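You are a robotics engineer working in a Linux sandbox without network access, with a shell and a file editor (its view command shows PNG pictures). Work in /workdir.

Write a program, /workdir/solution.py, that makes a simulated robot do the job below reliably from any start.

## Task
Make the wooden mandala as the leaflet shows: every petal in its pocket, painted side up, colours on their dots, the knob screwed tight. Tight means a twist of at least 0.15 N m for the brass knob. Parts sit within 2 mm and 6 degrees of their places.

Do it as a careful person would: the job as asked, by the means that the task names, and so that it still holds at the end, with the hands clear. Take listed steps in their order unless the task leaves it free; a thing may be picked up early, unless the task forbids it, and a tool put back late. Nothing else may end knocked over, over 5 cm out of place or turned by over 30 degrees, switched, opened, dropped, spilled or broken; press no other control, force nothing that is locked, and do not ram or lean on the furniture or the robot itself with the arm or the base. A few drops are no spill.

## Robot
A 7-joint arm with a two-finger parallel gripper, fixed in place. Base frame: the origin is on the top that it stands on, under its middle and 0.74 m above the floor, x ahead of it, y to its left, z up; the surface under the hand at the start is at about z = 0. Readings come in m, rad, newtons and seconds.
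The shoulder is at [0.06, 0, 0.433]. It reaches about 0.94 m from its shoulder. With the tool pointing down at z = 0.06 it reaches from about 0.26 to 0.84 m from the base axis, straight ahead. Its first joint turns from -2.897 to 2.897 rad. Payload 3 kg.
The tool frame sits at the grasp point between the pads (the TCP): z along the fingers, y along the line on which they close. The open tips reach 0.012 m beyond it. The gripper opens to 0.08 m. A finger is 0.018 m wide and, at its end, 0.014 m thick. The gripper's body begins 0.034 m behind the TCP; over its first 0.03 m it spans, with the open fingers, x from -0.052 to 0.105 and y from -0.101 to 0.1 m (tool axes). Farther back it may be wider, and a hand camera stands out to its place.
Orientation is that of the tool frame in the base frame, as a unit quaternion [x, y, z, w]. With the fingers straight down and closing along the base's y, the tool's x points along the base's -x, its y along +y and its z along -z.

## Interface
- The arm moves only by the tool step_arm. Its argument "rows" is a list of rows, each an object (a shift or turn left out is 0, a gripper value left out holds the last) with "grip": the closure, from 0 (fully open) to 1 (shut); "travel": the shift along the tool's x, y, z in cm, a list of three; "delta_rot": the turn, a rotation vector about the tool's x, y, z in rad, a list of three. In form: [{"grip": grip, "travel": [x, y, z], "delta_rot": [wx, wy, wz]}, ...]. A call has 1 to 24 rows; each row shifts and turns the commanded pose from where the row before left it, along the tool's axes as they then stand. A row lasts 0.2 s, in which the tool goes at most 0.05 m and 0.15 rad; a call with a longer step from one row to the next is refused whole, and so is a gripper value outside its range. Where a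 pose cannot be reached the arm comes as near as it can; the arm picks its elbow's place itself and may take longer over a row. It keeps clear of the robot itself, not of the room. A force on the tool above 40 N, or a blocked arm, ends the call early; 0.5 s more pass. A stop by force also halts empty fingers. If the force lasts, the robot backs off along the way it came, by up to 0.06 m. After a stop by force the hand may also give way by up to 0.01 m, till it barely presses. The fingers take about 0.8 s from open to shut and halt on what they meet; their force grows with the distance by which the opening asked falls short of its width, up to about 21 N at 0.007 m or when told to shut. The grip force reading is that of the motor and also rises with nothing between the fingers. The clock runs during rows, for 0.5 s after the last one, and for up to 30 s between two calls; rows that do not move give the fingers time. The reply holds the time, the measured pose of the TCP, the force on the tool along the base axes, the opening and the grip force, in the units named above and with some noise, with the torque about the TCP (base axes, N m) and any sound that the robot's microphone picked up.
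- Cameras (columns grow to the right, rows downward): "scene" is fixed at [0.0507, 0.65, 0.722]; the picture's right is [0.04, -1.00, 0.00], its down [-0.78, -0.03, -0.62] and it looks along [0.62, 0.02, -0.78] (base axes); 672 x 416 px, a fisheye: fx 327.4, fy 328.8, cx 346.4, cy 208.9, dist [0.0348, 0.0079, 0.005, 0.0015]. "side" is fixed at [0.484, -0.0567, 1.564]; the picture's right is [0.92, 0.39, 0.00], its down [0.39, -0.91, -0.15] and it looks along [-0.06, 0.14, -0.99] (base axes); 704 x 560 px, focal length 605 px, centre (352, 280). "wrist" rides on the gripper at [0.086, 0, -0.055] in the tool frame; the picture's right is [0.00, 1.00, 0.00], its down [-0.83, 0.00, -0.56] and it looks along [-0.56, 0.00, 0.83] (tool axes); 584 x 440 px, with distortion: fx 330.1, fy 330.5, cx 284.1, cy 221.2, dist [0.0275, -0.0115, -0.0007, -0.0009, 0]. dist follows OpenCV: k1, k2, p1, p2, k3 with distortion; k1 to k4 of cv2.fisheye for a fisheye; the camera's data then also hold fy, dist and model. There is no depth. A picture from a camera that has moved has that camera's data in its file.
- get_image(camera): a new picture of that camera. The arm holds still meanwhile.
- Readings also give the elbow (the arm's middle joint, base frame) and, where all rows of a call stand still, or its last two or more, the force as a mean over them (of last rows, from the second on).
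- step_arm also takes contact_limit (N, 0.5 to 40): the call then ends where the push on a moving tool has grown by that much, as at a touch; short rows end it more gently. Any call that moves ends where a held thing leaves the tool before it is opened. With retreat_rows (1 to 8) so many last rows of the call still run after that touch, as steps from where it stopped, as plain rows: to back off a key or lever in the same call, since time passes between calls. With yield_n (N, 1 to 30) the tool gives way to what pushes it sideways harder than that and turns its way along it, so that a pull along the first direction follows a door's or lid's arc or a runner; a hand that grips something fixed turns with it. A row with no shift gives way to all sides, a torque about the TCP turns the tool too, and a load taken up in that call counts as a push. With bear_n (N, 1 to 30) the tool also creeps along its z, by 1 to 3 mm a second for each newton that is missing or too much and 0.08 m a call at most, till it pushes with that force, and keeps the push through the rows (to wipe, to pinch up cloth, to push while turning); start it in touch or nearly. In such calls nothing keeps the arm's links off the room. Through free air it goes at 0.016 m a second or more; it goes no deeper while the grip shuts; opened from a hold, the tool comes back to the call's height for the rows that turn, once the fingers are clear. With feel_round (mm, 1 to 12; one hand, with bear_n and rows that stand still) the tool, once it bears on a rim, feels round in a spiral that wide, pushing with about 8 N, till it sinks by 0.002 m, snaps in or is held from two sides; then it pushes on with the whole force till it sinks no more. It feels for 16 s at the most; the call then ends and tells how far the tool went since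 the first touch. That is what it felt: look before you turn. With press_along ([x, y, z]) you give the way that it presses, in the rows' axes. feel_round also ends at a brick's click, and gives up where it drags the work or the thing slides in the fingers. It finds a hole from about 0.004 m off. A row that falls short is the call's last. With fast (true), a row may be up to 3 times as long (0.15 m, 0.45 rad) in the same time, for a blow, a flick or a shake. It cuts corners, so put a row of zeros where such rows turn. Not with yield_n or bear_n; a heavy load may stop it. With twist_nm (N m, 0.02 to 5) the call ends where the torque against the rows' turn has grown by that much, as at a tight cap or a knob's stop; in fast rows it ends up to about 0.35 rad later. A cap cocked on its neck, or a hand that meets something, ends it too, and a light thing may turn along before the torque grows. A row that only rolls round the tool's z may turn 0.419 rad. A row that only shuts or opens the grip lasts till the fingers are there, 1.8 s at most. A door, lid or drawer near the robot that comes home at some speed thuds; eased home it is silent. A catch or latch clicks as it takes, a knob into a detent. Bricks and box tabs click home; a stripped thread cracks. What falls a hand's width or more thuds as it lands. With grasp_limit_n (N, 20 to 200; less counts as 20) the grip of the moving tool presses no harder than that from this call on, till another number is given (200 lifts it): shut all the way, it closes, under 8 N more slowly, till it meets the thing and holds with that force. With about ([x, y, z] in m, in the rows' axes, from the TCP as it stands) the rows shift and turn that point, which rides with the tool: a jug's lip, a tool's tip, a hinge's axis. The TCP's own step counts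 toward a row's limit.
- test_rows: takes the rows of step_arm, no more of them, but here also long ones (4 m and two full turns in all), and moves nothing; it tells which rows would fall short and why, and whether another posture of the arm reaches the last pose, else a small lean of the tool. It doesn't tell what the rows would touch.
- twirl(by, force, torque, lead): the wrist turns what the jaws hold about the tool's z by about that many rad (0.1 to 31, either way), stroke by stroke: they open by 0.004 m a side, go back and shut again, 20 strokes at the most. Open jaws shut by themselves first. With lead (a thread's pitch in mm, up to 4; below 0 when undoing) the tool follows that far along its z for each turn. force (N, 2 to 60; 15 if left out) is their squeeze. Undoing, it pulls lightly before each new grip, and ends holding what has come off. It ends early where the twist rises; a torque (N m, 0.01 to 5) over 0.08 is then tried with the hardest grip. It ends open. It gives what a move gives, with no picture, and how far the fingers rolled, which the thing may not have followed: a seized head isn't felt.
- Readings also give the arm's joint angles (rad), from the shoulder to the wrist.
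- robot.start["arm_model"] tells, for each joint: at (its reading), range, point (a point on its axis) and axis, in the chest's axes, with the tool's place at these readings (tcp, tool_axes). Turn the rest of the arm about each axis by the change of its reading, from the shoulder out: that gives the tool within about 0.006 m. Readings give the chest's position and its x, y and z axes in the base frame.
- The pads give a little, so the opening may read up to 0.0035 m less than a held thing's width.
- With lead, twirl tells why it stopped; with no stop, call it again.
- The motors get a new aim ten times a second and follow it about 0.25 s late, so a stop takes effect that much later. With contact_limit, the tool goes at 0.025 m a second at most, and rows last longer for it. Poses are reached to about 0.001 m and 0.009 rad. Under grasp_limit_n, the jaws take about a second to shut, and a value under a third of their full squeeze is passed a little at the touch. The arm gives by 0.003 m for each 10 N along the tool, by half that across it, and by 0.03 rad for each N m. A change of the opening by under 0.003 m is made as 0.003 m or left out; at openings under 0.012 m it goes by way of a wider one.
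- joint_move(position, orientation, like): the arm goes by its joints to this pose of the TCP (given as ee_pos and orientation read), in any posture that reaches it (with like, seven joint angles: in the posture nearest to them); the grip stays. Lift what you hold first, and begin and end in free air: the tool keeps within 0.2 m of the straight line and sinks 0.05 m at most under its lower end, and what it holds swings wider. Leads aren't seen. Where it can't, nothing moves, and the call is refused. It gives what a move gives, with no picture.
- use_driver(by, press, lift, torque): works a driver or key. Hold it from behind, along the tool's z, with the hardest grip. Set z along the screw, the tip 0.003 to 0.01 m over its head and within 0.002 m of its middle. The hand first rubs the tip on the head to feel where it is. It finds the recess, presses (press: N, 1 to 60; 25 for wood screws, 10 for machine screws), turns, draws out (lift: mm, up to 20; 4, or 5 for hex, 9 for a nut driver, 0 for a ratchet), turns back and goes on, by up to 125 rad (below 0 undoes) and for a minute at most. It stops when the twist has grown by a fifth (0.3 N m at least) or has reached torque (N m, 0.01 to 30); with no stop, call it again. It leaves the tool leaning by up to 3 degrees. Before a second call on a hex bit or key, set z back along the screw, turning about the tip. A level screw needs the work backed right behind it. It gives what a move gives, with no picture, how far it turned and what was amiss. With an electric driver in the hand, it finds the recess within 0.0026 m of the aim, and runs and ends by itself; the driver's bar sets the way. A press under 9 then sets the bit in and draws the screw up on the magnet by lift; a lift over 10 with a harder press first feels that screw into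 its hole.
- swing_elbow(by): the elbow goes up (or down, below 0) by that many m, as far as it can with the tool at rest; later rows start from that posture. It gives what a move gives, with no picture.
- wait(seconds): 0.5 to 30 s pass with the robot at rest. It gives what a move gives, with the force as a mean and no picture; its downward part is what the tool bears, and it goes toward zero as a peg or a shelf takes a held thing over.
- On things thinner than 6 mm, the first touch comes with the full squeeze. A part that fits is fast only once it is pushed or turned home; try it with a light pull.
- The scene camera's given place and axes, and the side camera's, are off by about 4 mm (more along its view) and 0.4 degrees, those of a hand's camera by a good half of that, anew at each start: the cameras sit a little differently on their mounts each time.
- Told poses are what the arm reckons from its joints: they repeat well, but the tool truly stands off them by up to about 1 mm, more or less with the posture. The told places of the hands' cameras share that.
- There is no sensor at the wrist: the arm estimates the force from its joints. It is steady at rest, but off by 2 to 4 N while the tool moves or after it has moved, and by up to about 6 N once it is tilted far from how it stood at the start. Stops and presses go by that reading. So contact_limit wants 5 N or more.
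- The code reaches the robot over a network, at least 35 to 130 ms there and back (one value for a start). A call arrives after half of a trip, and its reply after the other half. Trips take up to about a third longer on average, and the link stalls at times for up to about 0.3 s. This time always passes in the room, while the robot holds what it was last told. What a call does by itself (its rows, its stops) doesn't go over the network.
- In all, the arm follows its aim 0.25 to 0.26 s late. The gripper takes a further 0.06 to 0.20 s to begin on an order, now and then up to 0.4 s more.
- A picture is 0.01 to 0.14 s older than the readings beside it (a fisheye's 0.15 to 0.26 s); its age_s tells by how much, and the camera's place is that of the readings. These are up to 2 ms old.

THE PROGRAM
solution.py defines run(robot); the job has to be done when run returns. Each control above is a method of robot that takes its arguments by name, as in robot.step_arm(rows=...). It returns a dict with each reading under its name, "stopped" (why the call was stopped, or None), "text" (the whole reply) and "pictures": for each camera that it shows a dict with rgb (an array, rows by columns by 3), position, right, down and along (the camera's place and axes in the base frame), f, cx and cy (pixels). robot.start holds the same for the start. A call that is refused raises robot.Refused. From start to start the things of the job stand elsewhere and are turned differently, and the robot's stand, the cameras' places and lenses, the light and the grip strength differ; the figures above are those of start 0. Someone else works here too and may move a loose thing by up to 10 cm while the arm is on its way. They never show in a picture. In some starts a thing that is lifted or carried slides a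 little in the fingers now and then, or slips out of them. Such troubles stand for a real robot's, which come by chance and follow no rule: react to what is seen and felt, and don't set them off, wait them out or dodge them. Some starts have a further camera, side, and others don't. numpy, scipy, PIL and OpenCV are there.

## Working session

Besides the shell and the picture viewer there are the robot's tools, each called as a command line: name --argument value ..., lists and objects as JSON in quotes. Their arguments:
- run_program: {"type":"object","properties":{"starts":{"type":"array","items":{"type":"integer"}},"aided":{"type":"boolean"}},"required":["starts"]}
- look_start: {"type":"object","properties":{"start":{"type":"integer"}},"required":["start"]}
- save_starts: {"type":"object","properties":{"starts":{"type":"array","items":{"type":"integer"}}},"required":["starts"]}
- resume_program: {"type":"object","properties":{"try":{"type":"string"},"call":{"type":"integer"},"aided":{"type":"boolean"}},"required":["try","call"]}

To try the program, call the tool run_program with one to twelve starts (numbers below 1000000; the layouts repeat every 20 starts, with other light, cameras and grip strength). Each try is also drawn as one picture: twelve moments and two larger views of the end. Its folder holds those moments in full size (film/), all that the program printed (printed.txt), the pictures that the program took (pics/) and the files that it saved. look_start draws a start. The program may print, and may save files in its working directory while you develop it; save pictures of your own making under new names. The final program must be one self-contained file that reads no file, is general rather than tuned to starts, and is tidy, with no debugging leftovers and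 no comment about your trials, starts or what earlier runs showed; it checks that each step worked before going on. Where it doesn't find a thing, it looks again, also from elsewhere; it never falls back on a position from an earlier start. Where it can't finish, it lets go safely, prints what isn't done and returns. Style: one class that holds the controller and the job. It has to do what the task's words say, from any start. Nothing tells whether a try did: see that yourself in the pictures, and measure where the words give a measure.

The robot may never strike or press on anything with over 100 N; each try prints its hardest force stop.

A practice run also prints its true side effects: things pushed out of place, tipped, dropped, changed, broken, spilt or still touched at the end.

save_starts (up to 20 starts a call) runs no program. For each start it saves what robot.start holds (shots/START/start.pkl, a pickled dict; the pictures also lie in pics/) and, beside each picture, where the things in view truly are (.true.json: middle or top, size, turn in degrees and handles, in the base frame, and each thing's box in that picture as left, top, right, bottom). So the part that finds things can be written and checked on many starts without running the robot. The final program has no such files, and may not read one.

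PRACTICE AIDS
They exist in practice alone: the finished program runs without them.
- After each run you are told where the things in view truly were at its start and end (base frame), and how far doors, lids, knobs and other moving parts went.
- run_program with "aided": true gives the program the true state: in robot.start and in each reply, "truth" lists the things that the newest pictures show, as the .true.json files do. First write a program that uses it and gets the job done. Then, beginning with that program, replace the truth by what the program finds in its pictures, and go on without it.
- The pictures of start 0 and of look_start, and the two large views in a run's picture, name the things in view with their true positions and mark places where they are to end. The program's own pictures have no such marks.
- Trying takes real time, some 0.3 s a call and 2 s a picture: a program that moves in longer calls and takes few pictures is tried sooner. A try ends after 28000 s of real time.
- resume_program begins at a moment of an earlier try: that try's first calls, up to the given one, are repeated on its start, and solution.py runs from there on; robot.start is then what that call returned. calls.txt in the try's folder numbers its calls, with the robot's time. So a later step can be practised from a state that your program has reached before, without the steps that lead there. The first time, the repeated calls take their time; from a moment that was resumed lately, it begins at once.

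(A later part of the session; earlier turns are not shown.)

```bash
cd /workdir; cat src/c_vision.py
```

```text
# ---------------------------------------------------------------- pictures

def make_view(picture, mount):
    """A wrist picture with its camera, whose told pose is corrected by the step mount."""
    u, _, vt = np.linalg.svd(np.array([picture['right'], picture['down'], picture['along']], float).T)
    told = pose_of(picture['position'], u @ vt)
    rgb = np.asarray(picture['rgb'], np.float32)
    hidden = np.ones(rgb.shape[:2], np.uint8)
    hidden[3:-3, 3:-3] = 0
    return SimpleNamespace(rgb=rgb, told=told, camera=nudge(told, mount), hidden=hidden,
                           focal=np.array([picture['f'], picture.get('fy', picture['f'])]),
                           centre=np.array([picture['cx'], picture['cy']]),
                           dist=np.r_[picture.get('dist', []), np.zeros(5)][:5])


def project(view, points, camera=None):
    camera = view.camera if camera is None else camera
    local = (points - camera[:3, 3]) @ camera[:3, :3]
    depth = np.maximum(local[..., 2], 1e-3)
    x, y = local[..., 0] / depth, local[..., 1] / depth
    k1, k2, p1, p2, k3 = view.dist
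    r2 = np.minimum(x * x + y * y, 2.0)
    radial = 1 + r2 * (k1 + r2 * (k2 + r2 * k3))
    twist = 2 * np.clip(x * y, -1, 1)
    u = x * radial + p1 * twist + p2 * (r2 + 2 * np.minimum(x * x, 2))
    v = y * radial + p2 * twist + p1 * (r2 + 2 * np.minimum(y * y, 2))
    return np.stack([u, v], -1) * view.focal + view.centre


def sample(image, pixels, mode=cv2.INTER_LINEAR):
    pixels = np.clip(pixels, -9, 9999).astype(np.float32)
    if pixels.ndim == 2:
        return sample(image, pixels[None], mode)[0]
    return cv2.remap(image, pixels, None, mode, borderMode=cv2.BORDER_REPLICATE)


def covered(view, solids, margin=3):
    """The view with the pixels that these convex solids cover marked as hidden."""
    hidden = view.hidden.copy()
    for corners in solids:
        ahead = (corners - view.camera[:3, 3]) @ view.camera[:3, 2] > 0.005
        if ahead.sum() > 2:
            hull = cv2.convexHull(np.clip(project(view, corners[ahead]), -9000, 9000).round().astype(np.int32))
            cv2.fillConvexPoly(hidden, hull, 1)
            cv2.polylines(hidden, [hull], True, 1, 2 * margin + 1)
    return SimpleNamespace(**{**vars(view), 'hidden': hidden})


def shown(view, points):
    return sample(view.hidden, project(view, points), cv2.INTER_NEAREST) == 0


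def plan_view(view, plane, half, cell):
    """The picture laid onto the x-y plane of a pose: colours, what is in sight, and the cells' places."""
    steps = np.arange(-round(half / cell), round(half / cell) + 1) * cell
    x, y = np.meshgrid(steps, steps)
    places = carry(plane, np.stack([x, y, np.zeros_like(x)], -1))
    pixels = project(view, places)
    blur = 0.4 * cell * view.focal[0] / np.linalg.norm(plane[:3, 3] - view.camera[:3, 3])
    rgb = cv2.GaussianBlur(view.rgb, (0, 0), blur) if blur > 0.5 else view.rgb
    return sample(rgb, pixels), sample(view.hidden, pixels, cv2.INTER_NEAREST) == 0, places


def grey(rgb):
    return rgb.mean(-1) + 12


def bluish(rgb):
    """Brightness in the colours that best tell white paint from wood."""
    return 0.25 * rgb[..., 1] + 0.75 * rgb[..., 2] + 12


def blueness(rgb):
    """Blue against red: high on white, lower on wood, lowest on brass, and the same in shadow."""
    return (rgb[..., 2] + 8) / (rgb[..., 0] + 8)


def detail(image, seen, fine, coarse):
    """What is left of an image without its grain and its slow changes of light."""
    seen = seen.astype(np.float32)
    sharp, soft = (cv2.GaussianBlur(image * seen, (0, 0), s) / (cv2.GaussianBlur(seen, (0, 0), s) + 1e-4)
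                   for s in (fine, coarse))
    return (sharp - soft) * seen


def painted(art, yaw, half, cell):
    """A print, turned by yaw, as the logarithm of its brightness in a plan view."""
    size, fine = 2 * round(half / cell) + 1, 4
    image = np.full((size * fine, size * fine), art.shade, np.float32)
    for outline, shade in art.marks:
        corners = (outline @ turn(2, yaw)[:2, :2].T / cell + size / 2) * fine - 0.5
        corners = [np.round(corners * 16).astype(np.int32)]
        if shade is None:
            cv2.polylines(image, corners, False, 0.15, max(1, round(0.0006 / cell * fine)), shift=4)
        else:
            cv2.fillPoly(image, corners, shade, shift=4)
    return np.log(cv2.resize(image, (size, size), interpolation=cv2.INTER_AREA))


def search(view, channel, art, rim, near, reach, cell, yaws, coarse=4):
    """The best match of a print, within the outline rim, in the plane of the pose near: (score, pose)."""
    half = np.linalg.norm(rim, axis=1).max() + cell
    rgb, seen, places = plan_view(view, nudge(near, [0, 0, art.z, 0, 0, 0]), round(half / cell) * cell + reach, cell)
    image = detail(np.log(channel(rgb)), seen, 0.8, coarse)
    best = (-1.0, near)
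    for yaw in yaws:
        template = painted(art, yaw, half, cell)
        inside = np.zeros_like(template)
        cv2.fillPoly(inside, [np.round(rim @ turn(2, yaw)[:2, :2].T / cell + len(inside) // 2).astype(np.int32)], 1)
        template = detail(template, np.ones_like(inside), 0.8, coarse) * inside
        power = cv2.matchTemplate(image * image, inside, cv2.TM_CCORR) + 1e-4 * inside.sum()
        score = cv2.matchTemplate(image, template, cv2.TM_CCORR) / np.sqrt(power * (template ** 2).sum())
        _, top, _, (column, row) = cv2.minMaxLoc(score)
        if top > best[0]:
            x, y = (np.array([column, row]) - len(score) // 2) * cell
            best = (top, near @ flat(x, y, 0, yaw))
    return best


def find_edges(view, image, art, pose, reach):
    """Looks across each edge of a print for its image, up to reach pixels away.

    Gives the print's points that were found, their pixels and normals in the picture, and how
    many points were in sight."""
    points = carry(pose, art.points)
    pixels = project(view, points)
    normals = art.normals @ pose[:3, :3].T
    along = project(view, points + 1e-4 * art.tangents @ pose[:3, :3].T) - pixels
    along /= np.linalg.norm(along, axis=1, keepdims=True) + 1e-12
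    across = along[:, ::-1] * [1, -1]
    across *= np.sign(((project(view, points + 1e-4 * normals) - pixels) * across).sum(1))[:, None]
    steps = np.arange(-reach - 3, reach + 3.1, 0.5)
    rungs = pixels[:, None] + steps[:, None] * across[:, None]
    profile = sum(sample(image, rungs + side * along[:, None], cv2.INTER_CUBIC) for side in (-0.8, 0, 0.8))
    profile /= profile.mean(1, keepdims=True)
    response = np.where(art.on_line[:, None], 9 * gaussian_filter1d(profile, 2.0, order=2, mode='nearest', truncate=6),
                        4 * gaussian_filter1d(profile, 1.5, order=1, mode='nearest'))[:, 5:-5]
    steps = steps[5:-5]
    index = (response * np.exp(-0.5 * (steps / reach) ** 2))[:, 1:-1].argmax(1) + 1
    rows = np.arange(len(index))
    for _ in range(2):
        index = np.clip(index + np.stack([response[rows, index + k] for k in (-1, 0, 1)]).argmax(0) - 1, 1, len(steps) - 2)
    before, peak, after = (response[rows, index + k] for k in (-1, 0, 1))
    shift = steps[index] + 0.25 * (before - after) / np.minimum(before - 2 * peak + after, -1e-9)
    in_sight = sample(view.hidden, pixels, cv2.INTER_NEAREST) == 0
    good = in_sight & (peak > 0.04) & (peak >= before) & (peak >= after)
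    return SimpleNamespace(points=art.points[good], pixels=(pixels + shift[:, None] * across)[good],
                           normals=across[good], on_line=art.on_line[good], in_sight=in_sight.sum())


def edge_errors(view, edges, pose, bloom, camera=None):
    """How many pixels the edges lie off. bloom is how far the lens spreads bright patches into dark ones."""
    return ((project(view, carry(pose, edges.points), camera) - edges.pixels) * edges.normals).sum(1) - bloom * ~edges.on_line


def solve(errors, step, spread, tolerance):
    """Robust least squares on pixel errors, with a prior of the given spread round a zero step."""
    for _ in range(4):
        now = errors(step)
        slope = np.array([errors(step + 1e-6 * unit) - now for unit in np.eye(len(step))]).T / 1e-6
        weighted = slope.T / (1 + (now / tolerance) ** 2) / (2 * tolerance) ** 2
        step = step - np.linalg.solve(weighted @ slope + np.diag(spread ** -2), weighted @ now + step / spread ** 2)
    return step


def refine(view, image, art, guess, spread, reaches=(5, 3, 2)):
    """Fits a print to a picture, from a guess that is good to spread: (share of edges that fit, pose).

    art may be a function that gives the edges for a pose."""
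    step = np.zeros(7)
    for reach in reaches:
        pose = nudge(guess, step[:6])
        edges = find_edges(view, image, art(pose) if callable(art) else art, pose, reach)
        if len(edges.points) < 12:
            return 0.0, guess
        step = solve(lambda s: edge_errors(view, edges, nudge(guess, s[:6]), s[6]), step, np.r_[spread, 0.4], reach / 6)
    pose = nudge(guess, step[:6])
    return (np.abs(edge_errors(view, edges, pose, step[6])) < 0.8).sum() / edges.in_sight, pose


def silhouette(view, corners):
    """For refine(): the edges of a convex body's outline in a picture, with the outside the brighter."""
    def edges(pose):
        ring = corners[ConvexHull(project(view, carry(pose, corners))).vertices]
        runs = np.roll(ring, -1, axis=0) - ring
        counts = np.maximum(1, np.round(np.linalg.norm(runs, axis=1) / 0.0015)).astype(int)
        points = np.array([a + run * (k + 0.5) / n for a, run, n in zip(ring, runs, counts) for k in range(n)])
        return SimpleNamespace(points=points, normals=(points - corners.mean(0)) * 50, on_line=np.zeros(len(points), bool),
                               tangents=np.repeat(runs / np.linalg.norm(runs, axis=1)[:, None], counts, axis=0))
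    return edges


def hue_of(rgb):
    """Hue in degrees and strength of colour, both as seen from the colour of wood."""
    level = np.log(rgb + 15)
    red, blue = level[..., 0] - level[..., 1] - 0.16, level[..., 2] - level[..., 1] + 0.2
    return np.degrees(np.arctan2(blue, red)), np.hypot(red, blue)


def hue_gaps(hue):
    """How far a hue lies from that of each paint, along a new last axis."""
    return np.abs((np.asarray(hue)[..., None] - list(HUES.values()) + 180) % 360 - 180)


def colour_mask(rgb, seen, name):
    """Where a picture has the colour of a part's body."""
    if name in HUES:
        hue, strength = hue_of(rgb)
        return seen & (strength > 0.3) & (hue_gaps(hue).argmin(-1) == list(HUES).index(name))
    if name == 'dotted':
        return seen & (rgb.max(-1) < 0.42 * np.median(rgb.max(-1)[seen]))
    ratio = blueness(rgb) / np.median(blueness(rgb)[seen])
    return seen & (ratio > 1.15 if name == 'disc' else ratio < 0.72)


def spot_parts(view, table, wanted=None):
    """The patches on the table that look like parts, as (name, place). If none looks like the wanted part
    lying face up, the patches of its colour come last."""
    cell = 0.0025
    plane = nudge(table, [0, 0, 0.01, 0, 0, 0])
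    rgb, seen, places = plan_view(view, plane, TABLE_SIDE, cell)
    local = carry(np.linalg.inv(table), places)
    rays = view.camera[:3, 3] - places
    seen &= ((local[..., 0] > TABLE_FRONT) & (local[..., 0] < TABLE_BACK - 0.025) & (np.abs(local[..., 1]) < TABLE_SIDE - 0.02)
             & (rays[..., 2] > 0.45 * np.linalg.norm(rays, axis=2)))
    if seen.sum() < 500:
        return []
    hue, strength = hue_of(rgb)
    painted_over = cv2.morphologyEx((seen & (strength > 0.34)).astype(np.uint8), cv2.MORPH_OPEN, np.ones((3, 3), np.uint8))
    paint = np.where(painted_over, hue_gaps(hue).argmin(-1), -1)
    light = np.where(seen, rgb.max(-1), np.median(rgb.max(-1)[seen]))
    dark = seen & (light < 0.55 * cv2.medianBlur(light.astype(np.uint8), 41))
    dark &= cv2.dilate(painted_over, np.ones((5, 5), np.uint8)) == 0
    reach = cv2.getStructuringElement(cv2.MORPH_ELLIPSE, (25, 25)).astype(np.float32)
    sight = cv2.filter2D(seen.astype(np.float32), -1, reach / reach.sum())
    score, pose = search(view, grey, DISC_PRINT, DISC_OUTLINE, table, TABLE_SIDE - 0.04, 0.002, [0, 0.22], 4)
    spots = [('disc', pose[:3, 3])] if score > 0.5 else []

    def patches(mask):
        if mask.sum() < 30:
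            return []
        area = cv2.filter2D(mask.astype(np.float32), -1, reach) * (cell * 1000) ** 2
        mass = cv2.GaussianBlur(mask.astype(np.float32), (0, 0), 0.012 / cell)
        peaks = (mass == maximum_filter(mass, 17)) & (mass > 0.2) & (area > 280) & (sight > 0.75)
        return zip(places[peaks], area[peaks])

    for k, name in enumerate(HUES):
        for place, area in patches(paint == k):
            if area > (1200 if name == 'yellow' else 750):
                spots.append((name, place))
            elif name == 'yellow' and area > 420:
                spots.append(('knob', place))
    for place, _ in patches(dark):
        if all(np.linalg.norm(place - other) > 0.033 for _, other in spots):
            spots.append(('dotted', place))
    if wanted not in [None, 'dotted'] + [name for name, _ in spots]:
        off_board = np.linalg.norm(local[..., :2], axis=2) > (wanted == 'disc') * (BOARD_RADIUS + 0.02)
        spots += [(wanted, place) for place, area in patches(colour_mask(rgb, seen, wanted) & off_board)
                  if area > 0.3 * 1e6 * ConvexHull(KINDS[wanted].outline).volume]
    return spots


def fit_part(view, name, guess, spread, reaches=(4, 3, 2)):
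    """Fits a part's print, or the knob's outline, to a picture: (share of edges that fit, pose)."""
    part = KINDS[name]
    if part.art is None:
        return refine(view, blueness(view.rgb), silhouette(view, part.body), guess, spread, reaches)
    return refine(view, grey(view.rgb), part.art, guess, spread, reaches)


def measure_part(view, name, near, reach, spread):
    """The pose of a part that lies face up within reach of the pose near, at any heading; or None."""
    part = KINDS[name]
    if part.art is None:
        share, pose = fit_part(view, name, near, np.r_[reach, reach, spread[2] / 3, 1e-3, 1e-3, 1e-3], (16, 8, 4, 2))
    else:
        yaws = np.arange(0, 2 * np.pi / part.repeats, 2 * np.pi / 56)
        share, pose = fit_part(view, name, search(view, grey, part.art, part.outline, near, reach, 0.001, yaws, 3)[1], spread)
    return pose if share > (0.6 if part is KNOB else 0.7) and shown(view, carry(pose, part.body)).mean() > 0.7 else None



BEARINGS = turn(2, np.arange(24) * np.pi / 12)[:, :2, 0]


def patch_extents(view, name, point):
    """How far the patch of a part's colour that is nearest to a point reaches along each of the BEARINGS,
    in pixels, and which of these ends are not cut off; or None."""
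    centre, scale = project(view, point), view.focal[0] / np.linalg.norm(point - view.camera[:3, 3])
    rows, columns = np.indices(view.hidden.shape)
    away = np.hypot(columns - centre[0], rows - centre[1]) / scale
    seen = (view.hidden == 0) & (away < 0.09)
    if seen.sum() < 2000:
        return None
    mask = colour_mask(cv2.GaussianBlur(view.rgb, (0, 0), 0.8), seen, name).astype(np.uint8)
    count, labels = cv2.connectedComponents(cv2.morphologyEx(mask, cv2.MORPH_OPEN, np.ones((3, 3), np.uint8)))
    patches = [labels == k for k in np.flatnonzero(np.bincount(labels.ravel())[1:] > 2.2e-4 * scale ** 2) + 1]
    if not patches:
        return None
    patch = min(patches, key=lambda patch: away[patch].mean())
    reach = np.c_[columns[patch], rows[patch]] @ BEARINGS.T
    cut = cv2.dilate((~seen).astype(np.uint8), np.ones((5, 5), np.uint8))[patch]
    return reach.max(0) + 0.3, cut[reach.argmax(0)] == 0


def outline_errors(part, pose, sightings):
    """By how many pixels a part's outline passes its patches, in pictures given as (view, extents, whole)."""
    body = carry(pose, part.body)
    return np.concatenate([((project(view, body) @ BEARINGS.T).max(0) - extents)[whole] for view, extents, whole in sightings])


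def fit_body(part, point, sightings):
    """The pose in which a part near a point best fills its patches: (share of the outlines that fits, pose).

    A part with parallel faces may come out with the wrong one up."""
    def placed(axes, step):
        axes = cv2.Rodrigues(step[3:])[0] @ axes
        return pose_of(point + step[:3] - axes @ part.centre, axes)

    spread, found = np.array([0.05] * 3 + [0.5] * 3), []
    for roll in (0, np.pi / 2) + (np.pi,) * (part is KNOB):
        for yaw in np.arange(8 if part.repeats == 1 or roll == np.pi / 2 else 1) * np.pi / 4:
            axes, step = turn(2, yaw) @ turn(0, roll), np.zeros(6)
            for tolerance in (20, 4, 1):
                step = solve(lambda s: outline_errors(part, placed(axes, s), sightings), step, spread, tolerance)
            errors = outline_errors(part, placed(axes, step), sightings)
            found.append((np.log1p(errors ** 2).mean(), (np.abs(errors) < 2).mean(), placed(axes, step)))
    return min(found, key=lambda fit: fit[0])[1:]


def flipped(part, pose):
    """The pose in which a part fills the same space with its other face up."""
    return pose @ pose_of((0, 0, part.height), turn(0, np.pi))
```

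```bash
cd /workdir; cat src/d_arm.py
```

```text
# ---------------------------------------------------------------- the arm and the room

SHOULDER = np.array([0.06, 0, 0.433])
UPPER_ARM, FOREARM, WRIST = np.array([[0.0825, 0, 0.316], [-0.0825, 0, 0.384], [-0.088, 0, 0.207]])
JOINT_LOW = np.array([-2.862, -1.728, -2.862, 0.105, -2.862, -0.576, -3.648])
JOINT_HIGH = np.array([2.862, 1.728, 2.862, 3.037, 2.862, 2.4, 2.077])
CAMERA_AT, CAMERA_TILT, WIDEST = np.array([0.086, 0, -0.055]), 0.597, 0.08
TILTS = (-0.45, -0.3, -0.15, 0.0, 0.15, 0.3, 0.45, 0.6, 0.72, 0.85)


def box(x, y, z):
    return np.array([(a, b, c) for a in x for b in y for c in z], float)


def skin(bodies, spacing):
    """Points over the surfaces of convex bodies, which are given by their corners."""
    shares = np.array([(i, j, 24 - i - j) for i in range(25) for j in range(25 - i)]) / 24
    points = np.vstack(bodies + [shares @ body[facet] for body in bodies for facet in ConvexHull(body).simplices])
    kept = np.unique(np.floor(points / spacing), axis=0, return_index=True)[1]
    return np.vstack(bodies + [points[kept]])


def solid(corners):
    """The planes that bound the convex hull of the corners."""
    return np.unique(ConvexHull(corners).equations.round(5), axis=0).astype(np.float32)


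def distance(points, solids):
    """For each point, no more than its distance from the nearest solid; negative inside one."""
    cloud = points.reshape(-1, 3).T.astype(np.float32)
    nearest = np.full(cloud.shape[1], 1.0, np.float32)
    for planes in solids:
        nearest = np.minimum(nearest, (planes[:, :3] @ cloud + planes[:, 3:]).max(0))
    return nearest.reshape(points.shape[:-1])


HAND = skin([np.vstack([box((-0.021, 0.021), (-0.1, 0.1), [-0.034]), box((-0.026, 0.026), (-0.104, 0.104), [-0.05]),
                        box((-0.033, 0.033), (-0.1, 0.1), [-0.112])]),
             box((-0.053, -0.03), (-0.019, 0.019), (-0.09, -0.044)),
             np.vstack([box([0.03], (-0.007, 0.007), (-0.098, -0.082)), box([0.08], (-0.007, 0.007), (-0.077, -0.062))]),
             np.array([(x, y, z) for y in (-0.015, 0.015)
                       for x, z in ((0.107, -0.068), (0.094, -0.046), (0.071, -0.062), (0.087, -0.084))])], 0.014)
PLATE = box((-0.2, 0.147), (-0.13, 0.22), (0.069, 0.1))
STAND = [PLATE, box((-0.21, -0.11), (0.12, 0.22), (-0.1, 1.5)), prism(circle(0, 0, 200, 12), 0, 0.07),
         np.vstack([at_height(leaf((-80, 80), (-60, 97), (75, 90), (96, 79), (121, 46), (135, 12)), 0.1),
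                    box((-0.07, 0.05), (-0.078, 0.078), [0.19]), at_height(circle(60, 0, 120, 8), 0.24)]),
         np.vstack([at_height(circle(60, 0, 120, 12), 0.2), prism(circle(60, 0, 160, 12), 0.36, 0.52)])]


def fingers(gap):
    """The corners of the two fingertips and the two shanks, in the tool frame."""
    tip = box((-0.009, 0.009), (0, 0.0145), (-0.008, 0.012))
    shank = np.vstack([box((-0.01, 0.01), (0, 0.017), [-0.008]), box((-0.011, 0.011), (0.008, 0.03), [-0.04])])
    return [(corners + [0, gap / 2, 0]) * [1, side, 1] for corners in (tip, shank) for side in (1, -1)]


FINGER = skin(fingers(0)[::2], 0.005)


def finger_points(gap):
    return np.vstack([(FINGER + [0, gap / 2, 0]) * [1, side, 1] for side in (1, -1)])


def slab(top):
    return np.array([[0, 0, 1, -top]], np.float32)


def arm_frames(joints):
    """The rotations of the seven links, the elbow, the wrist and the tool point."""
    rotations = [turn(2, joints[..., 0])]
    for k in range(1, 7):
        rotations.append(rotations[-1] @ turn(1 if k % 2 else 2, joints[..., k]))
    elbow = SHOULDER + rotations[2] @ UPPER_ARM
    wrist = elbow + rotations[3] @ FOREARM
    return rotations, elbow, wrist, wrist + rotations[5] @ WRIST


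def tool_at(joints):
    rotations, _, _, tool = arm_frames(joints)
    return pose_of(tool, rotations[6])


def postures(pose, count=160):
    """The postures that reach a pose of the tool, found for a range of angles of the last joint."""
    q7 = np.linspace(JOINT_LOW[6], JOINT_HIGH[6], count)
    link6 = pose[:3, :3] @ turn(2, -q7)
    reach = pose[:3, 3] - link6 @ WRIST - SHOULDER
    cos, sin = UPPER_ARM @ FOREARM, -np.cross(UPPER_ARM, FOREARM)[1]
    bend = ((reach ** 2).sum(1) - UPPER_ARM @ UPPER_ARM - FOREARM @ FOREARM) / 2 / np.hypot(cos, sin)
    found = []
    with np.errstate(invalid='ignore'):
        q4 = np.arctan2(sin, cos) + np.arccos(bend)
        in_link4 = turn(1, -q4) @ UPPER_ARM + FOREARM
        in_link6 = np.einsum('nji,nj->ni', link6, reach)
        swing = np.arccos(in_link4[:, 2] / np.hypot(in_link6[:, 0], in_link6[:, 2]))
        for side in (1, -1):
            q6 = wrap(np.arctan2(-in_link6[:, 0], in_link6[:, 2]) + side * swing)
            link5 = link6 @ turn(1, -q6)
            in_link5 = np.einsum('nji,nj->ni', link5, reach)
            q5 = wrap(np.arctan2(in_link4[:, 1], in_link4[:, 0]) - np.arctan2(in_link5[:, 1], in_link5[:, 0]))
            link3 = link5 @ turn(2, -q5) @ turn(1, -q4)
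            q1, q3 = np.arctan2(link3[:, 1, 2], link3[:, 0, 2]), np.arctan2(link3[:, 2, 1], -link3[:, 2, 0])
            q2 = np.arccos(np.clip(link3[:, 2, 2], -1, 1))
            found += [np.c_[q1, q2, q3, q4, q5, q6, q7], np.c_[wrap(q1 + np.pi), -q2, wrap(q3 + np.pi), q4, q5, q6, q7]]
        found = np.vstack(found)
        return found[((found > JOINT_LOW + 0.05) & (found < JOINT_HIGH - 0.05)).all(1) & (np.abs(found[:, 2]) < 1.9)]


def link_room(joints, solids):
    """For each posture, the room between the links and the solids."""
    rotations, elbow, wrist, tool = arm_frames(joints)
    balls = ([(elbow, 3, (0, y, 0), 0.063) for y in (-0.05, 0.05)]
             + [(wrist, 4, at, radius) for at, radius in (
                 ((0, 0, -0.33), 0.063), ((0, 0, -0.26), 0.063), ((0, 0.03, -0.2), 0.06), ((0, 0.08, -0.13), 0.04),
                 ((0, 0.08, -0.07), 0.04), ((0, 0.065, 0), 0.06))]
             + [(wrist, 5, at, 0.056) for at in ((0, 0, 0), (-0.045, 0, 0), (-0.088, 0, -0.02), (-0.088, 0, 0.025))]
             + [(tool, 6, (0, 0, -0.135), 0.048)] + [(tool, 6, (-0.042, y, -0.13), 0.032) for y in (-0.042, 0.042)])
    centres = np.stack([origin + rotations[link] @ np.array(at, float) for origin, link, at, _ in balls], 1)
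    return (distance(centres, solids) - [ball[3] for ball in balls]).min(1)


def awkwardness(joints):
    """A cost for postures with the elbow off to a side, the arm stretched or a joint near its stop."""
    to_stop = np.minimum(joints - JOINT_LOW, JOINT_HIGH - joints)
    return (0.5 * np.abs(joints[:, 2]) + 0.15 * np.abs(joints[:, 4]) + 5 * np.maximum(0, 0.3 - to_stop).sum(1)
            + 4 * np.maximum(0, 0.9 - joints[:, 3]))


def tip_depth(tilt):
    """How far the fingertips reach below the tool point."""
    return 0.012 * np.cos(tilt) + 0.009 * abs(np.sin(tilt))


def tilt_cost(tilt):
    return abs(tilt) * (1.5 if tilt > 0 else 3)


def grips(part):
    """The ways to hold a part for seating it: (cost, the tool's pose in the part's frame, width)."""
    found = []
    for k, (heading, x) in enumerate(part.holds):
        across = turn(2, np.radians(heading))[:2, 1]
        reach = (part.outline - [x / 1000, 0]) @ across
        middle = [x / 1000, 0] + across * (reach.max() + reach.min()) / 2
        found += [(0.25 * (k > 0) * (part.repeats == 1) + tilt_cost(tilt),
                   pose_of((*middle, part.sink + tip_depth(tilt)), pointing_down(np.radians(heading) + flip, tilt)), np.ptp(reach))
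                  for tilt in ([0.0] if part is KNOB else TILTS[2:]) for flip in (0, np.pi)]
    return found


def rough_grip(part, pose, heading, tilt, higher=0.0):
    """A hold across the middle of a part, however it lies: (the tool's pose in the part's frame, width)."""
    body, middle, axes = carry(pose, part.body), carry(pose, part.centre), pointing_down(heading, tilt)
    reach = (body - middle) @ axes[:, 1]
    middle += axes[:, 1] * (reach.max() + reach.min()) / 2
    middle[2] = max(middle[2], body[:, 2].min() + 0.0025 + tip_depth(tilt)) + higher
    return np.linalg.inv(pose) @ pose_of(middle, axes), np.ptp(reach)


def rough_grips(part, pose):
    """Holds at all headings, which only serve to move a part about; listed as by grips()."""
    headings = np.radians(np.arange(180))
    widths = np.ptp(carry(pose, part.body) @ turn(2, headings)[:, :, 1].T, axis=0)
    return [(0.7 * min(1, 100 * (widths[k] - widths.min())) + abs(np.sin(2 * (headings[k] - headings[widths.argmin()])))
             * (np.ptp(widths) > 0.005) + tilt_cost(tilt) + 150 * higher, *rough_grip(part, pose, headings[k] + flip, tilt, higher))
            for k in (widths.argmin() + np.arange(0, 180, 15)) % 180 if widths[k] < WIDEST - 0.013
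            for flip in (0, np.pi) for tilt in TILTS for higher in (0.0, 0.005)]


def grounded(part, pose, grip, level):
    """A held part's pose at the height where it, or else the fingertips, come down on the table."""
    tips = carry(pose @ grip, np.vstack(fingers(0.04)[:2]))[:, 2].min() - 0.002
    return shifted(pose, (level - min(carry(pose, part.body)[:, 2].min(), tips)) * UP)


def at_rest(part, pose, level):
    """A roughly measured pose, set square on the table if the part lies about flat or on its side there."""
    quarters = lean_of(pose) / (np.pi / 2)
    if abs(quarters - round(quarters)) > 0.1 or carry(pose, part.body)[:, 2].min() > level + 0.003:
        return pose
    axis = turn(2, np.arctan2(pose[1, 2], pose[0, 2]))[:, 1]
    axes = cv2.Rodrigues(axis * (round(quarters) - quarters) * np.pi / 2)[0] @ pose[:3, :3]
    pose = pose_of(carry(pose, part.centre) - axes @ part.centre, axes)
    return shifted(pose, (level - carry(pose, part.body)[:, 2].min()) * UP)


def rolls(part, pose, level):
    """The ways to roll a tumbled part a quarter turn toward lying face up, by tilting the tool from one side
    to the other: (cost, grip, width, the part's pose after the roll)."""
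    away = np.arctan2(-pose[1, 2], -pose[0, 2])
    if lean_of(pose) < 2.3:
        headings = [away]
    elif part.repeats == 1:
        headings = yaw_of(pose) + np.array([-0.5, 0.5]) * np.pi
    else:
        headings = away + np.arange(0, 2, 0.25 if lean_of(pose) > 3 else 1) * np.pi
    found = []
    for heading in headings:
        for low, high in ((-0.57, 1.05), (-0.57, 0.96), (-0.57, 0.87), (-0.5, 0.8)):
            for yaw, first, last in ((heading, low, high), (heading + np.pi, high, low)):
                grip, width = rough_grip(part, pose, yaw, first)
                after = pose_of((pose @ grip)[:3, 3], pointing_down(yaw, last)) @ np.linalg.inv(grip)
                found.append((5 * (np.pi / 2 - high + low), grip, width, grounded(part, after, grip, level)))
    return sorted(found, key=lambda way: way[0])


def sweep_is_clear(start, end, shape, solids, lean=np.pi):
    """Whether the joints can go straight from one posture to another. shape holds the points that ride
    on the tool; lean limits how far the tool's vertical may swing on the way."""
    joints = np.linspace(start, end, 4 + int(np.abs(end - start).sum() / 0.06))
    rotations, _, _, tool = arm_frames(joints)
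    straight = np.linspace(tool[0], tool[-1], len(tool))
    if (np.linalg.norm(tool - straight, axis=1).max() > 0.15 or tool[:, 2].min() < straight[:, 2].min() - 0.03
            or tool[:, 2].max() > straight[:, 2].max() + 0.06 or (rotations[6][:, 2] @ rotations[6][0, 2]).min() < np.cos(lean)):
        return False
    allowed = np.minimum(0.006, 0.3 * np.minimum(*(np.linalg.norm(tool - tool[k], axis=1) for k in (0, -1))))
    links = link_room(joints, solids)
    if (links < allowed + min(0, links[0], links[-1]) - 1e-3).any():
        return False
    hand = distance(shape @ rotations[6].transpose(0, 2, 1) + tool[:, None], solids).min(1)
    return (hand > allowed + min(0, hand[0], hand[-1]) - 1e-3).all()


def can_follow(joints, goal, solids):
    """Whether the arm can take the tool straight on from a posture to a pose, smoothly and clear of the solids."""
    start = tool_at(joints)
    for share in np.linspace(0, 1, 9)[1:]:
        options = postures(nudge(start, share * offset(start, goal)))
        steps = np.linalg.norm(options - joints, axis=1)
        if not len(steps) or steps.min() > 0.8:
            return False
        joints = options[steps.argmin()]
        if link_room(joints[None], solids)[0] < 0.004:
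            return False
    return True


def route(start, goal, shape, solids, laden, rng):
    """Postures that lead clear of the solids from start to goal; or None.

    A laden hand keeps its load level and as low as it can, so that it does not fall far."""
    lean = 0.14 if laden else np.pi
    if sweep_is_clear(start, goal, shape, solids, lean):
        return [goal]
    ends = [tool_at(start), tool_at(goal)]
    stops, tested = [start, goal], {}
    rounds = [(0.05, 0.03, 50), (0.1, 0.04, 150), (0.12, 0.12, 100)] if laden else [(0.03, 0.3, 30), (0.12, 0.4, 60)]
    for scatter, headroom, count in rounds + [(0.25, 0.4, 150)]:
        for share in np.clip(rng.uniform(-0.15, 1.15, count), 0, 1):
            between = start + share * (goal - start)
            pose = tool_at(between)
            vertical = (1 - share) * ends[0][2, :3] + share * ends[1][2, :3]
            levelling = Rotation.align_vectors([UP], [pose[:3, :3] @ vertical])[0].as_matrix()
            height = (1 - share) * ends[0][2, 3] + share * ends[1][2, 3] + rng.uniform(0, headroom)
            pose = pose_of(np.r_[pose[:2, 3] + rng.normal(0, scatter, 2), height],
                           turn(2, rng.normal(0, 4 * scatter)) @ levelling @ pose[:3, :3])
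            options = postures(pose, 80) if distance(carry(pose, shape), solids).min() > 0.008 else []
            options = options[link_room(options, solids) > 0.01] if len(options) else options
            if len(options):
                stops.append(options[np.linalg.norm(options - between, axis=1).argmin()])
        joints = np.array(stops)
        toll = 0.5 + 15 * laden * np.maximum(0, arm_frames(joints)[3][:, 2] - max(end[2, 3] for end in ends))
        cost = np.linalg.norm(joints[:, None] - joints, axis=2)
        queue, before = [(0.0, 0.0, 0, 0)], {}
        while queue:
            _, spent, here, last = heapq.heappop(queue)
            if here in before:
                continue
            if (last, here) not in tested:
                tested[last, here] = here == 0 or sweep_is_clear(joints[last], joints[here], shape, solids, lean)
            if not tested[last, here]:
                continue
            before[here] = last
            if here == 1:
                path = [1]
                while before[path[0]]:
                    path.insert(0, before[path[0]])
                return list(joints[path])
            for onward in {1, *np.argsort(cost[here])[:24]} - set(before):
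                total = spent + cost[here, onward] + toll[onward]
                heapq.heappush(queue, (total + cost[onward, 1], total, onward, here))
    return None
```

```bash
cd /workdir; sed -n 1,430p src/e_job.py
```

```text
# ---------------------------------------------------------------- the job

LIFT = 0.052                    # how far above its place the tool waits, and carries a part
KNOB_PITCH = 1.25               # mm a turn
KNOB_TORQUE = 0.17              # N m: what the knob has to bear before it gets its last short stroke
KNOB_CLEAR = 0.04               # the opening at which the fingers pass round the knob
TUMBLED = 0.3                   # a part that leans more than this has to be set right first
TOUCH = 6                       # N: the push that counts as a touch
RESTING = (0.003, 0.003, 0.001, 0.01, 0.01, 0.1)    # how well a part's pose is known where it lies flat
ASKEW = (0.005, 0.005, 0.006, 0.3, 0.3, 0.2)        # and where it may not


@dataclass(eq=False)
class Loose:
    """A part that is not in its seat."""
    name: str
    pose: np.ndarray
    exact: bool = False                         # measured, not just spotted
    misses: int = 0                             # looks that did not make it out
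    failed: list = field(default_factory=list)  # poses of the tool that did not take it


class Mandala:
    """Finds the board and the parts, and puts them together in the leaflet's order."""

    def __init__(self, robot):
        self.robot = robot
        self.reading = robot.start
        self.aim = self.tool
        self.rng = np.random.default_rng(0)
        self.mount = np.zeros(6)    # correction to the told pose of the wrist camera
        self.level = 0.0            # height of the table top
        self.board = None
        self.table = None           # frame on the table, with x from the board toward the leaflet
        self.walls = self.stand = [solid(corners) for corners in STAND]
        self.seats = []             # places on the board: name, pose in the board's frame, filled
        self.loose = []             # parts lying about: name, pose, exact, misses
        self.held = None            # the part in the fingers: name, pose in the tool frame, gap
        self.facing = UP            # where the print of the part last laid on the table faced

    # ------------------------------------------------------------ moving

    @property
    def tool(self):
        return pose_of(self.reading['ee_pos'], Rotation.from_quat(self.reading['orientation']).as_matrix())

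    @property
    def joints(self):
        return np.array(self.reading['joint angles'])

    @property
    def gap(self):
        return self.reading['finger_gap']

    def command(self, control, **arguments):
        """Runs a control of the robot. True if it ran to its end."""
        try:
            self.reading = getattr(self.robot, control)(**arguments)
        except self.robot.Refused:
            return False
        if self.reading['stopped']:
            self.aim = self.tool
        return not self.reading['stopped']

    def glide(self, goal, stride=0.02, **options):
        """Moves the tool in a straight line. True if it got there."""
        shift, spin = goal[:3, 3] - self.aim[:3, 3], offset(self.aim, goal)[3:]
        count = int(np.clip(max(np.linalg.norm(shift) / stride, np.linalg.norm(spin) / 0.1) + 1, 1, 24))
        rows = [{'travel': (100 * shift @ nudge(self.aim, np.r_[0, 0, 0, spin * k / count])[:3, :3] / count).tolist(),
                 'delta_rot': (spin / count).tolist()} for k in range(count)]
        if not self.command('step_arm', rows=rows, **options):
            return False
        self.aim = goal
        return np.linalg.norm(self.tool[:3, 3] - goal[:3, 3]) < 0.005

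    def feel_to(self, goal, stride=0.004):
        """Moves slowly, and gives up at a touch that comes twice. True if it got there."""
        for _ in range(2):
            holding = self.still_holds()
            if self.glide(goal, stride, contact_limit=TOUCH):
                return True
            if holding and not self.still_holds():
                break
        return False

    def rise(self, height):
        return self.glide(shifted(self.aim, height * UP))

    def back_out(self, waiting, drop):
        """Returns to the pose from which the tool came in, going straight up by drop first."""
        if apart(self.aim, waiting) > 0.005:
            self.rise(drop)
        return self.glide(waiting)

    def close_in(self, goal):
        """Comes the last millimetres down to a pose, making up on the way for what the joints lag behind."""
        heights = (0.005, 0.002, 0.0008, 0.0004, 0.0)
        if not self.feel_to(shifted(goal, heights[0] * UP)):
            return False
        for here, onward in zip(heights, heights[1:]):
            error = offset(self.tool, shifted(goal, here * UP))
            if here < 0.001 and np.linalg.norm((goal[:3, :3] @ error[:3])[:2]) < 0.00025:
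                break
            if not self.glide(shifted(nudge(self.aim, 0.7 * error), (onward - here) * UP)):
                return False
        return True

    def set_gap(self, gap):
        if abs(gap - self.gap) > 0.002:
            self.command('step_arm', rows=[{'grip': float(np.clip(1 - gap / WIDEST, 0, 1))}])

    def swing_to(self, joints, splits=2):
        """Takes the joints straight to a posture; in shorter moves, and at last in rows, if the robot refuses."""
        pose, before = tool_at(joints), self.reading
        if self.command('joint_move', position=pose[:3, 3].tolist(), like=joints.tolist(),
                        orientation=Rotation.from_matrix(pose[:3, :3]).as_quat().tolist()):
            self.aim = pose
            return True
        if self.reading is not before:
            return False
        if splits:
            return self.swing_to((self.joints + joints) / 2, splits - 1) and self.swing_to(joints, splits - 1)
        return all(self.glide(tool_at(between)) for between in np.linspace(self.joints, joints, 4)[1:])

    def travel(self, goal):
        """Takes the arm to a posture, round everything that is known. True if it got there."""
        shape = np.vstack([HAND, *fingers(self.gap)] + ([carry(self.held.pose, KINDS[self.held.name].body)] if self.held else []))
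        for _ in range(3):
            path = route(self.joints, goal, shape, self.walls + self.clutter(), bool(self.held), self.rng)
            if path is None:
                return False
            for joints in path:
                if not self.swing_to(joints):
                    if self.reading['stopped']:
                        return False
                    self.feel_to(shifted(self.aim, 0.02 * UP))
                    break
                if np.abs(self.joints - joints).max() > 0.25 and joints is not path[-1]:
                    break
            else:
                return True
        return False

    def take_stance(self, stance):
        """Goes to the handiest of the postures that stances() found."""
        cost = stance.cost + 0.15 * np.linalg.norm(stance.joints - self.joints, axis=1)
        return self.travel(stance.joints[cost.argmin()])

    # ------------------------------------------------------------ what stands in the way

    def clutter(self):
        """Solids that enclose all the low things, for ways through the air."""
        if self.table is None:
            return [slab(0.3)]
        hub = 0.075 if any(seat.filled for seat in self.seats if seat.name == 'knob') else 0.06
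        return [slab(self.level + 0.024), solid(carry(self.board, prism(circle(0, 0, 300, 8), -0.1, 0.04))),
                solid(carry(self.board, prism(circle(0, 0, 50, 6), 0, hub)))]

    def on_board(self, but=None):
        """The corners of all that stands up from the board."""
        return [carry(self.board, HUB), carry(self.board, STUD)] + [
            carry(self.board @ seat.pose, KINDS[seat.name].body) for seat in self.seats if seat.filled and seat is not but]

    def things_near(self, pose, but=None):
        """The true shapes of the low things round a pose."""
        bodies = [carry(item.pose, KINDS[item.name].body if item.exact else prism(circle(0, 0, 40, 8), 0, 0.019))
                  for item in self.loose if item is not but and (item.exact or apart(item.pose, self.board) > BOARD_RADIUS)]
        bodies = [body for body in bodies + self.on_board() if np.linalg.norm(body.mean(0) - pose[:3, 3]) < 0.2]
        bodies.append(carry(self.board, prism(circle(0, 0, 280, 24), 0, BOARD_TOP)))
        return [slab(self.level)] + [solid(body) for body in bodies]

    def stances(self, pose, grip, part, gap, things, drop):
        """How the tool can come to a part's pose: along rise, and straight down by drop at the last.

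        Gives rise, the postures to start from and their costs; or None."""
        tool = pose @ grip
        back = -tool[:3, 2] * [1, 1, 0]
        height = max(LIFT - drop, 0.012)
        for toll, rise in ((0, height * UP), (0.2, height * (0.8 * UP + 1.2 * back)), (0.4, height * (0.55 * UP + 2 * back))):
            shifts = np.array([0 * UP] + [drop * UP + share * rise for share in (0, 0.25, 0.5, 0.75, 1)])[:, None]
            hand, tips, load = (points + shifts for points in
                                (carry(tool, HAND), carry(tool, finger_points(gap)), carry(pose, part.body)))
            if distance(tips[0], things).min() < 0.0002 or distance(hand[0], self.walls).min() < 0.003:
                return None
            room = min(distance(np.hstack([hand, tips, load]), self.walls).min(), distance(hand, things).min())
            if room > 0.003 and distance(np.hstack([tips, load])[2:], things).min() > 0.0002:
                break
            if np.linalg.norm(back) < 0.1:
                return None
        else:
            return None
        low, high = (joints[link_room(joints, self.walls + self.clutter()) > 0.004] if len(joints) else joints
                     for joints in (postures(tool), postures(shifted(tool, drop * UP + rise))))
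        if not len(low) or not len(high):
            return None
        change = np.linalg.norm(high[:, None] - low, axis=2)
        cost = awkwardness(low)[change.argmin(1)] + awkwardness(high) + change.min(1) + 80 * max(0, 0.015 - room)
        good = change.min(1) < 0.8
        return SimpleNamespace(rise=drop * UP + rise, joints=high[good], cost=toll + cost[good] / 2) if good.any() else None

    def choose_grip(self, item, ways, places, enough=0.0):
        """The best of the ways to take a part and put it down at one of the places, given as (cost, pose, seat); or None."""
        best, part, things = None, KINDS[item.name], self.things_near(item.pose, item)
        there = [self.things_near(pose, item) for _, pose, _ in places]
        for cost, grip, width in sorted(ways, key=lambda way: way[0]):
            if best and cost + min(place[0] for place in places) > best.cost - 0.3 - enough:
                break
            cost += 2 * sum(np.linalg.norm(offset(item.pose @ grip, failed) * [30, 30, 30, 1, 1, 1]) < 0.35
                            for failed in item.failed)
            for opening in (width + 0.013, width + 0.005):
                start = self.stances(item.pose, grip, part, opening, things, 0.003)
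                if start:
                    break
                cost += 0.4
            else:
                continue
            start.cost += 0.05 * np.linalg.norm(start.joints - self.joints, axis=1)
            for (extra, pose, seat), obstacles in zip(places, there):
                if best and cost + extra + start.cost.min() > best.cost:
                    continue
                end = self.stances(pose, grip, part, width + 0.007, obstacles, self.entry(seat) + 0.002)
                if end is None:
                    continue
                total = (cost + extra + start.cost[:, None] + end.cost
                         + 0.15 * np.linalg.norm(start.joints[:, None] - end.joints, axis=2))
                if best is None or total.min() < best.cost:
                    first, last = np.unravel_index(total.argmin(), total.shape)
                    best = SimpleNamespace(cost=total.min(), grip=grip, width=width, opening=opening, pose=pose, seat=seat,
                                           start=start.joints[first], rise=start.rise, end=end.joints[last], fall=end.rise)
        return best

    @staticmethod
    def entry(seat):
        """How far above its seat a part first meets the pocket's rim or the stud."""
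        return 0.0 if seat is None else (STUD_TOP if seat.name in ('disc', 'knob') else BOARD_TOP) - seat.pose[2, 3]

    # ------------------------------------------------------------ looking

    def look(self):
        picture = self.robot.get_image(camera='wrist')['pictures']['wrist']
        return covered(make_view(picture, self.mount), [carry(self.tool, corners) for corners in fingers(self.gap)],
                       4 if self.board is not None else 12)

    def behind_things(self, view):
        """The view without what the stand, the leaflet and a held part hide of the table."""
        bodies = STAND + ([] if self.table is None else [carry(self.table, SHEET)])
        if self.held:
            bodies.append(carry(self.tool @ self.held.pose, KINDS[self.held.name].body))
        return covered(view, bodies)

    def look_at(self, point, reach, slant=0.3, headings=None, vary=0.0):
        """Takes a picture of a point from about reach away, slant off the vertical if it can; or None."""
        solids, options = self.walls + self.clutter(), []
        shape = np.vstack([HAND, *fingers(WIDEST)])
        for heading in np.arange(12) * np.pi / 6 if headings is None else headings:
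            for lean in (-0.3, 0.0, 0.3, 0.6, 0.85):
                axes = pointing_down(heading, CAMERA_TILT - lean)
                eye = point - reach * (turn(2, heading) @ [np.sin(lean), 0, -np.cos(lean)])
                tool = pose_of(eye - axes @ CAMERA_AT, axes)
                sight = np.linspace(eye, point + 0.02 * UP, 20)
                if distance(carry(tool, shape), solids).min() < 0.015:
                    continue
                joints = postures(tool, 80)
                joints = joints[link_room(joints, solids) > 0.015] if len(joints) else joints
                if len(joints):
                    cost = 0.5 * awkwardness(joints) + 0.2 * np.linalg.norm(joints - self.joints, axis=1)
                    blocked = 150 * max(0, 0.025 - distance(sight, self.walls).min())
                    options.append((cost.min() + 1.5 * abs(lean - slant) + blocked + vary * self.rng.uniform(),
                                    joints[cost.argmin()]))
        if not self.still_holds():
            self.set_gap(WIDEST)
        for _, joints in sorted(options, key=lambda option: option[0])[:4]:
            if self.travel(joints):
                return self.look()
        return None

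    def search_board(self, view, near, reach):
        """The board's pose, up to a seventh of a turn, if it shows within reach of the pose near."""
        yaws = (np.arange(12) / 12 - 0.5) * 2 * np.pi / POCKETS
        _, pose = search(view, bluish, BOARD, circle(0, 0, 296, 32), near, reach, 0.003, yaws, 5)
        share, pose = refine(view, bluish(view.rgb), BOARD, pose, (0.01, 0.01, 0.003, 0.003, 0.003, 0.1), (8, 4, 2))
        return pose if share > 0.45 and shown(view, carry(pose, BOARD.points)).sum() > 100 else None

    def track_board(self, view):
        """Measures the board anew, since it may have been pushed. True if the picture shows it."""
        view = covered(self.behind_things(view), self.on_board())
        guess = flat(*self.board[:2, 3], self.level, yaw_of(self.board))
        share, pose = refine(view, bluish(view.rgb), BOARD, guess, (0.005, 0.005, 0.0006, 0.001, 0.001, 0.05), (10, 4, 2))
        if share < 0.7:
            return False
        self.board = pose
        return True

    def pocket_hues(self, view, board):
        """The hues of the dots in the outer pockets, or of the petals on them."""
        patch = at_height(np.vstack([circle(1000 * COLOUR_DOT, 0, size, 8) for size in (4, 9)]), 0.02)
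        return hue_of(np.array([np.median(sample(view.rgb, project(view, carry(board @ flat(0, 0, 0, angle), patch))), axis=0)
                                for angle in (2 * np.arange(POCKETS) + 1) * np.pi / POCKETS]))[0]

    def regain_board(self):
        """Finds the board again after it was moved, and tells by its colours how it is turned."""
        paints = [list(HUES).index(seat.name) for seat in self.seats[:POCKETS]]
        for attempt in range(5):
            view = self.look_at(self.board[:3, 3], 0.3 + 0.04 * attempt, 0.0, vary=attempt)
            pose = None if view is None else self.search_board(self.behind_things(view), self.board, 0.15)
            if pose is not None:
                gaps = hue_gaps(self.pocket_hues(view, pose))
                shift = min(range(POCKETS), key=lambda k: np.minimum(np.roll(gaps, -k, 0)[range(POCKETS), paints], 40).sum())
                self.board = pose @ flat(0, 0, 0, 2 * np.pi * shift / POCKETS)
                if self.track_board(view):
                    return view
        raise RuntimeError('I have lost sight of the board')

    def find_board(self):
        """Looks round for the board, from high up."""
        for heading in (0, -0.7, 0.7, -1.2, 1.2):
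            ahead = turn(2, heading) @ [1, 0, 0]
            tool = pose_of(SHOULDER * [1, 0, 0] + (0.32 if abs(heading) < 1 else 0.22) * ahead + 0.5 * UP, pointing_down(heading, 0.3))
            joints = postures(tool)
            if self.travel(joints[awkwardness(joints).argmin()]):
                view = self.look()
                pose = self.search_board(self.behind_things(view), flat(*(0.4 * ahead[:2]), self.level), 0.45)
                if pose is not None:
                    return view, flat(*pose[:2, 3], self.level, yaw_of(pose))
        raise RuntimeError('I cannot find the board')

    def find_leaflet(self, view):
        """Finds the leaflet's stand, and with it the bounds of the table. Gives the picture that shows it."""
        for attempt in range(6):
            if view is not None:
                view = self.behind_things(view)
                score, pose = search(view, blueness, SHEET_FOOT, SHEET_FOOT_RIM, flat(*self.board[:2, 3], self.level),
                                     0.12, 0.004, np.arange(144) * np.pi / 72, 5)
                ends = carry(pose, np.array([[0.166, -0.225, 0], [0.166, 0.225, 0]]))
                if score > 0.55 and shown(view, ends).sum() >= (2 if attempt < 2 else 1):
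                    self.measure_leaflet(view, pose)
                    return view
            view = self.look_at(self.board[:3, 3], 0.52, 0.0, vary=attempt)
        raise RuntimeError('I cannot find the leaflet')

    def measure_leaflet(self, view, guess):
        """Fits the leaflet's edges to a picture, and fences off the leaflet and the room beyond the table."""
        view.camera = nudge(view.told, self.mount)
        share, pose = refine(view, blueness(view.rgb), SHEET_EDGES, guess, (0.005, 0.005, 1e-5, 1e-5, 1e-5, 0.02), (7, 4, 2))
        self.table = pose if share > 0.4 else guess
        fences = [(self.table[:3, :3] @ way, far) for way, far in
                  (((1, 0, 0), TABLE_BACK), ((0, 1, 0), TABLE_SIDE), ((0, -1, 0), TABLE_SIDE))]
        self.walls = self.stand + [solid(carry(self.table, SHEET))] + [
            np.array([np.r_[-way, way @ self.table[:3, 3] + far]], np.float32) for way, far in fences]

    def calibrate(self):
        """Measures the board and the true seat of the camera together, from pictures all round the board."""
        bearing = np.arctan2(self.board[1, 3], self.board[0, 3] - SHOULDER[0])
        shots = []
        for side, reach, slant in ((0, 0.3, 0.0), (-1.5, 0.24, 0.6), (0, 0.22, 0.85), (1.5, 0.24, 0.6), (3.1, 0.24, 0.3),
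                                   (0.8, 0.3, 0.6), (-0.8, 0.3, 0.3)):
            view = self.look_at(self.board[:3, 3] + 0.02 * UP, reach, slant, bearing + side + np.array([0, -0.35, 0.35]))
            if view is None:
                continue
            clear = covered(self.behind_things(view), self.on_board(), 8)
            pose = self.search_board(clear, self.board, 0.12)
            if pose is not None:
                if apart(pose, self.board) > 0.015:
                    shots = []
                if not shots:
                    self.board = flat(*pose[:2, 3], self.level, yaw_of(pose))
                shots.append((view, find_edges(clear, bluish(view.rgb), BOARD, pose, 2), self.pocket_hues(view, pose)))
            if len(shots) == 5:
                break
        if len(shots) < 3:
            raise RuntimeError('I cannot see the board from enough sides')

        def errors(step):
            return np.concatenate([edge_errors(view, edges, nudge(self.board, step[:6]), step[-1],
                                               nudge(nudge(view.told, step[6:12]), step[12 + 6 * k:18 + 6 * k]))
                                   for k, (view, edges, _) in enumerate(shots)])
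        spread = np.r_[0.02, 0.02, 0.0007, 1e-5, 1e-5, 0.1, [0.004] * 3, [0.006] * 3, ([3e-4] * 3 + [6e-4] * 3) * len(shots), 0.4]
        step = solve(errors, solve(errors, np.zeros(len(spread)), spread, 4), spread, 0.4)
        self.board, self.mount = nudge(self.board, step[:6]), step[6:12]
        self.level = self.board[2, 3]
        _, paints = linear_sum_assignment(np.median([hue_gaps(hues) for _, _, hues in shots], axis=0))
        places = ([(list(HUES)[paint], 2 * k + 1, OUTER_SEAT, POCKET_FLOOR) for k, paint in enumerate(paints)]
                  + [('dotted', 2 * k, INNER_SEAT, POCKET_FLOOR) for k in range(POCKETS)]
                  + [('disc', 0.5, 0, HUB_TOP), ('knob', 0, 0, HUB_TOP + DISC.height)])
        self.seats = [SimpleNamespace(name=name, pose=flat(0, 0, 0, k * np.pi / POCKETS) @ flat(radius, 0, z), filled=False)
                      for name, k, radius, z in places]

    def add_loose(self, name, pose, exact):
        self.loose.append(Loose(name, pose, exact))
        return self.loose[-1]

    def note_parts(self, view, board_too=False, wanted=None):
        """Brings the list of loose parts up to date with what a picture shows."""
        view = self.behind_things(view)
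        bare = covered(view, self.on_board()[2:] if board_too else [carry(self.board, prism(circle(0, 0, 284, 24), 0, 0.036))])
        dots = [carry(self.board @ seat.pose, np.array([COLOUR_DOT - OUTER_SEAT, 0, 0])) for seat in self.seats
                if seat.name == 'yellow' and not seat.filled]
        spots = [(name, flat(*place[:2], self.level)) for name, place in spot_parts(bare, self.table, wanted)
                 if (name != 'knob' or all(np.linalg.norm(place - dot) > 0.02 for dot in dots))
                 and (name != 'dotted' or distance(place + 0.075 * UP, self.stand[:1]) > 0)]
        seen = []
        for name, pose in spots:
            if any(other.exact and other.name != name and apart(other.pose, pose) < 0.015 for other in seen):
                continue
            item = min((item for item in self.loose if item.name == name and apart(item.pose, pose) < 0.035
                        and not any(item is other for other in seen)), key=lambda item: apart(item.pose, pose), default=None)
            item = item or self.add_loose(name, pose, False)
            seen.append(item)
            if np.linalg.norm(pose[:3, 3] - view.camera[:3, 3]) < 0.3:
                exact = self.measure(view, name, pose)
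                if exact is not None:
                    item.pose, item.exact = exact, True
                elif not item.exact or apart(item.pose, pose) > 0.015 + 0.015 * (lean_of(item.pose) > TUMBLED):
                    item.pose, item.exact = pose, False
        ring = at_height(circle(0, 0, 50, 8), 0.01)
        self.loose = [item for item in self.loose if any(item is other for other in seen) or not (
            shown(bare, item.pose[:3, 3] + ring).all() and apart(item.pose, view.camera) < 1.2 * view.camera[2, 3])]

    def measure(self, view, name, spot):
        """The pose of a part that shows at a spot of the table, lying flat there, on the board or askew; or None."""
        eye = view.camera[:3, 3]
        raised = [(BOARD_TOP, ASKEW), (0.01, ASKEW), (0.035, ASKEW)] * bool(apart(spot, self.board) < BOARD_RADIUS + 0.04)
        for height, spread in [(0, RESTING)] + raised + [(0.006, ASKEW)]:
            place = eye + (spot[:3, 3] + 0.01 * UP - eye) * (1 - height / (eye[2] - self.level - 0.01))
            pose = measure_part(view, name, flat(*place[:2], self.level + height), 0.02, spread)
            if pose is not None and pose[2, 3] > self.level - 0.003:
                return self.settled(view, name, pose)
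        return None
```

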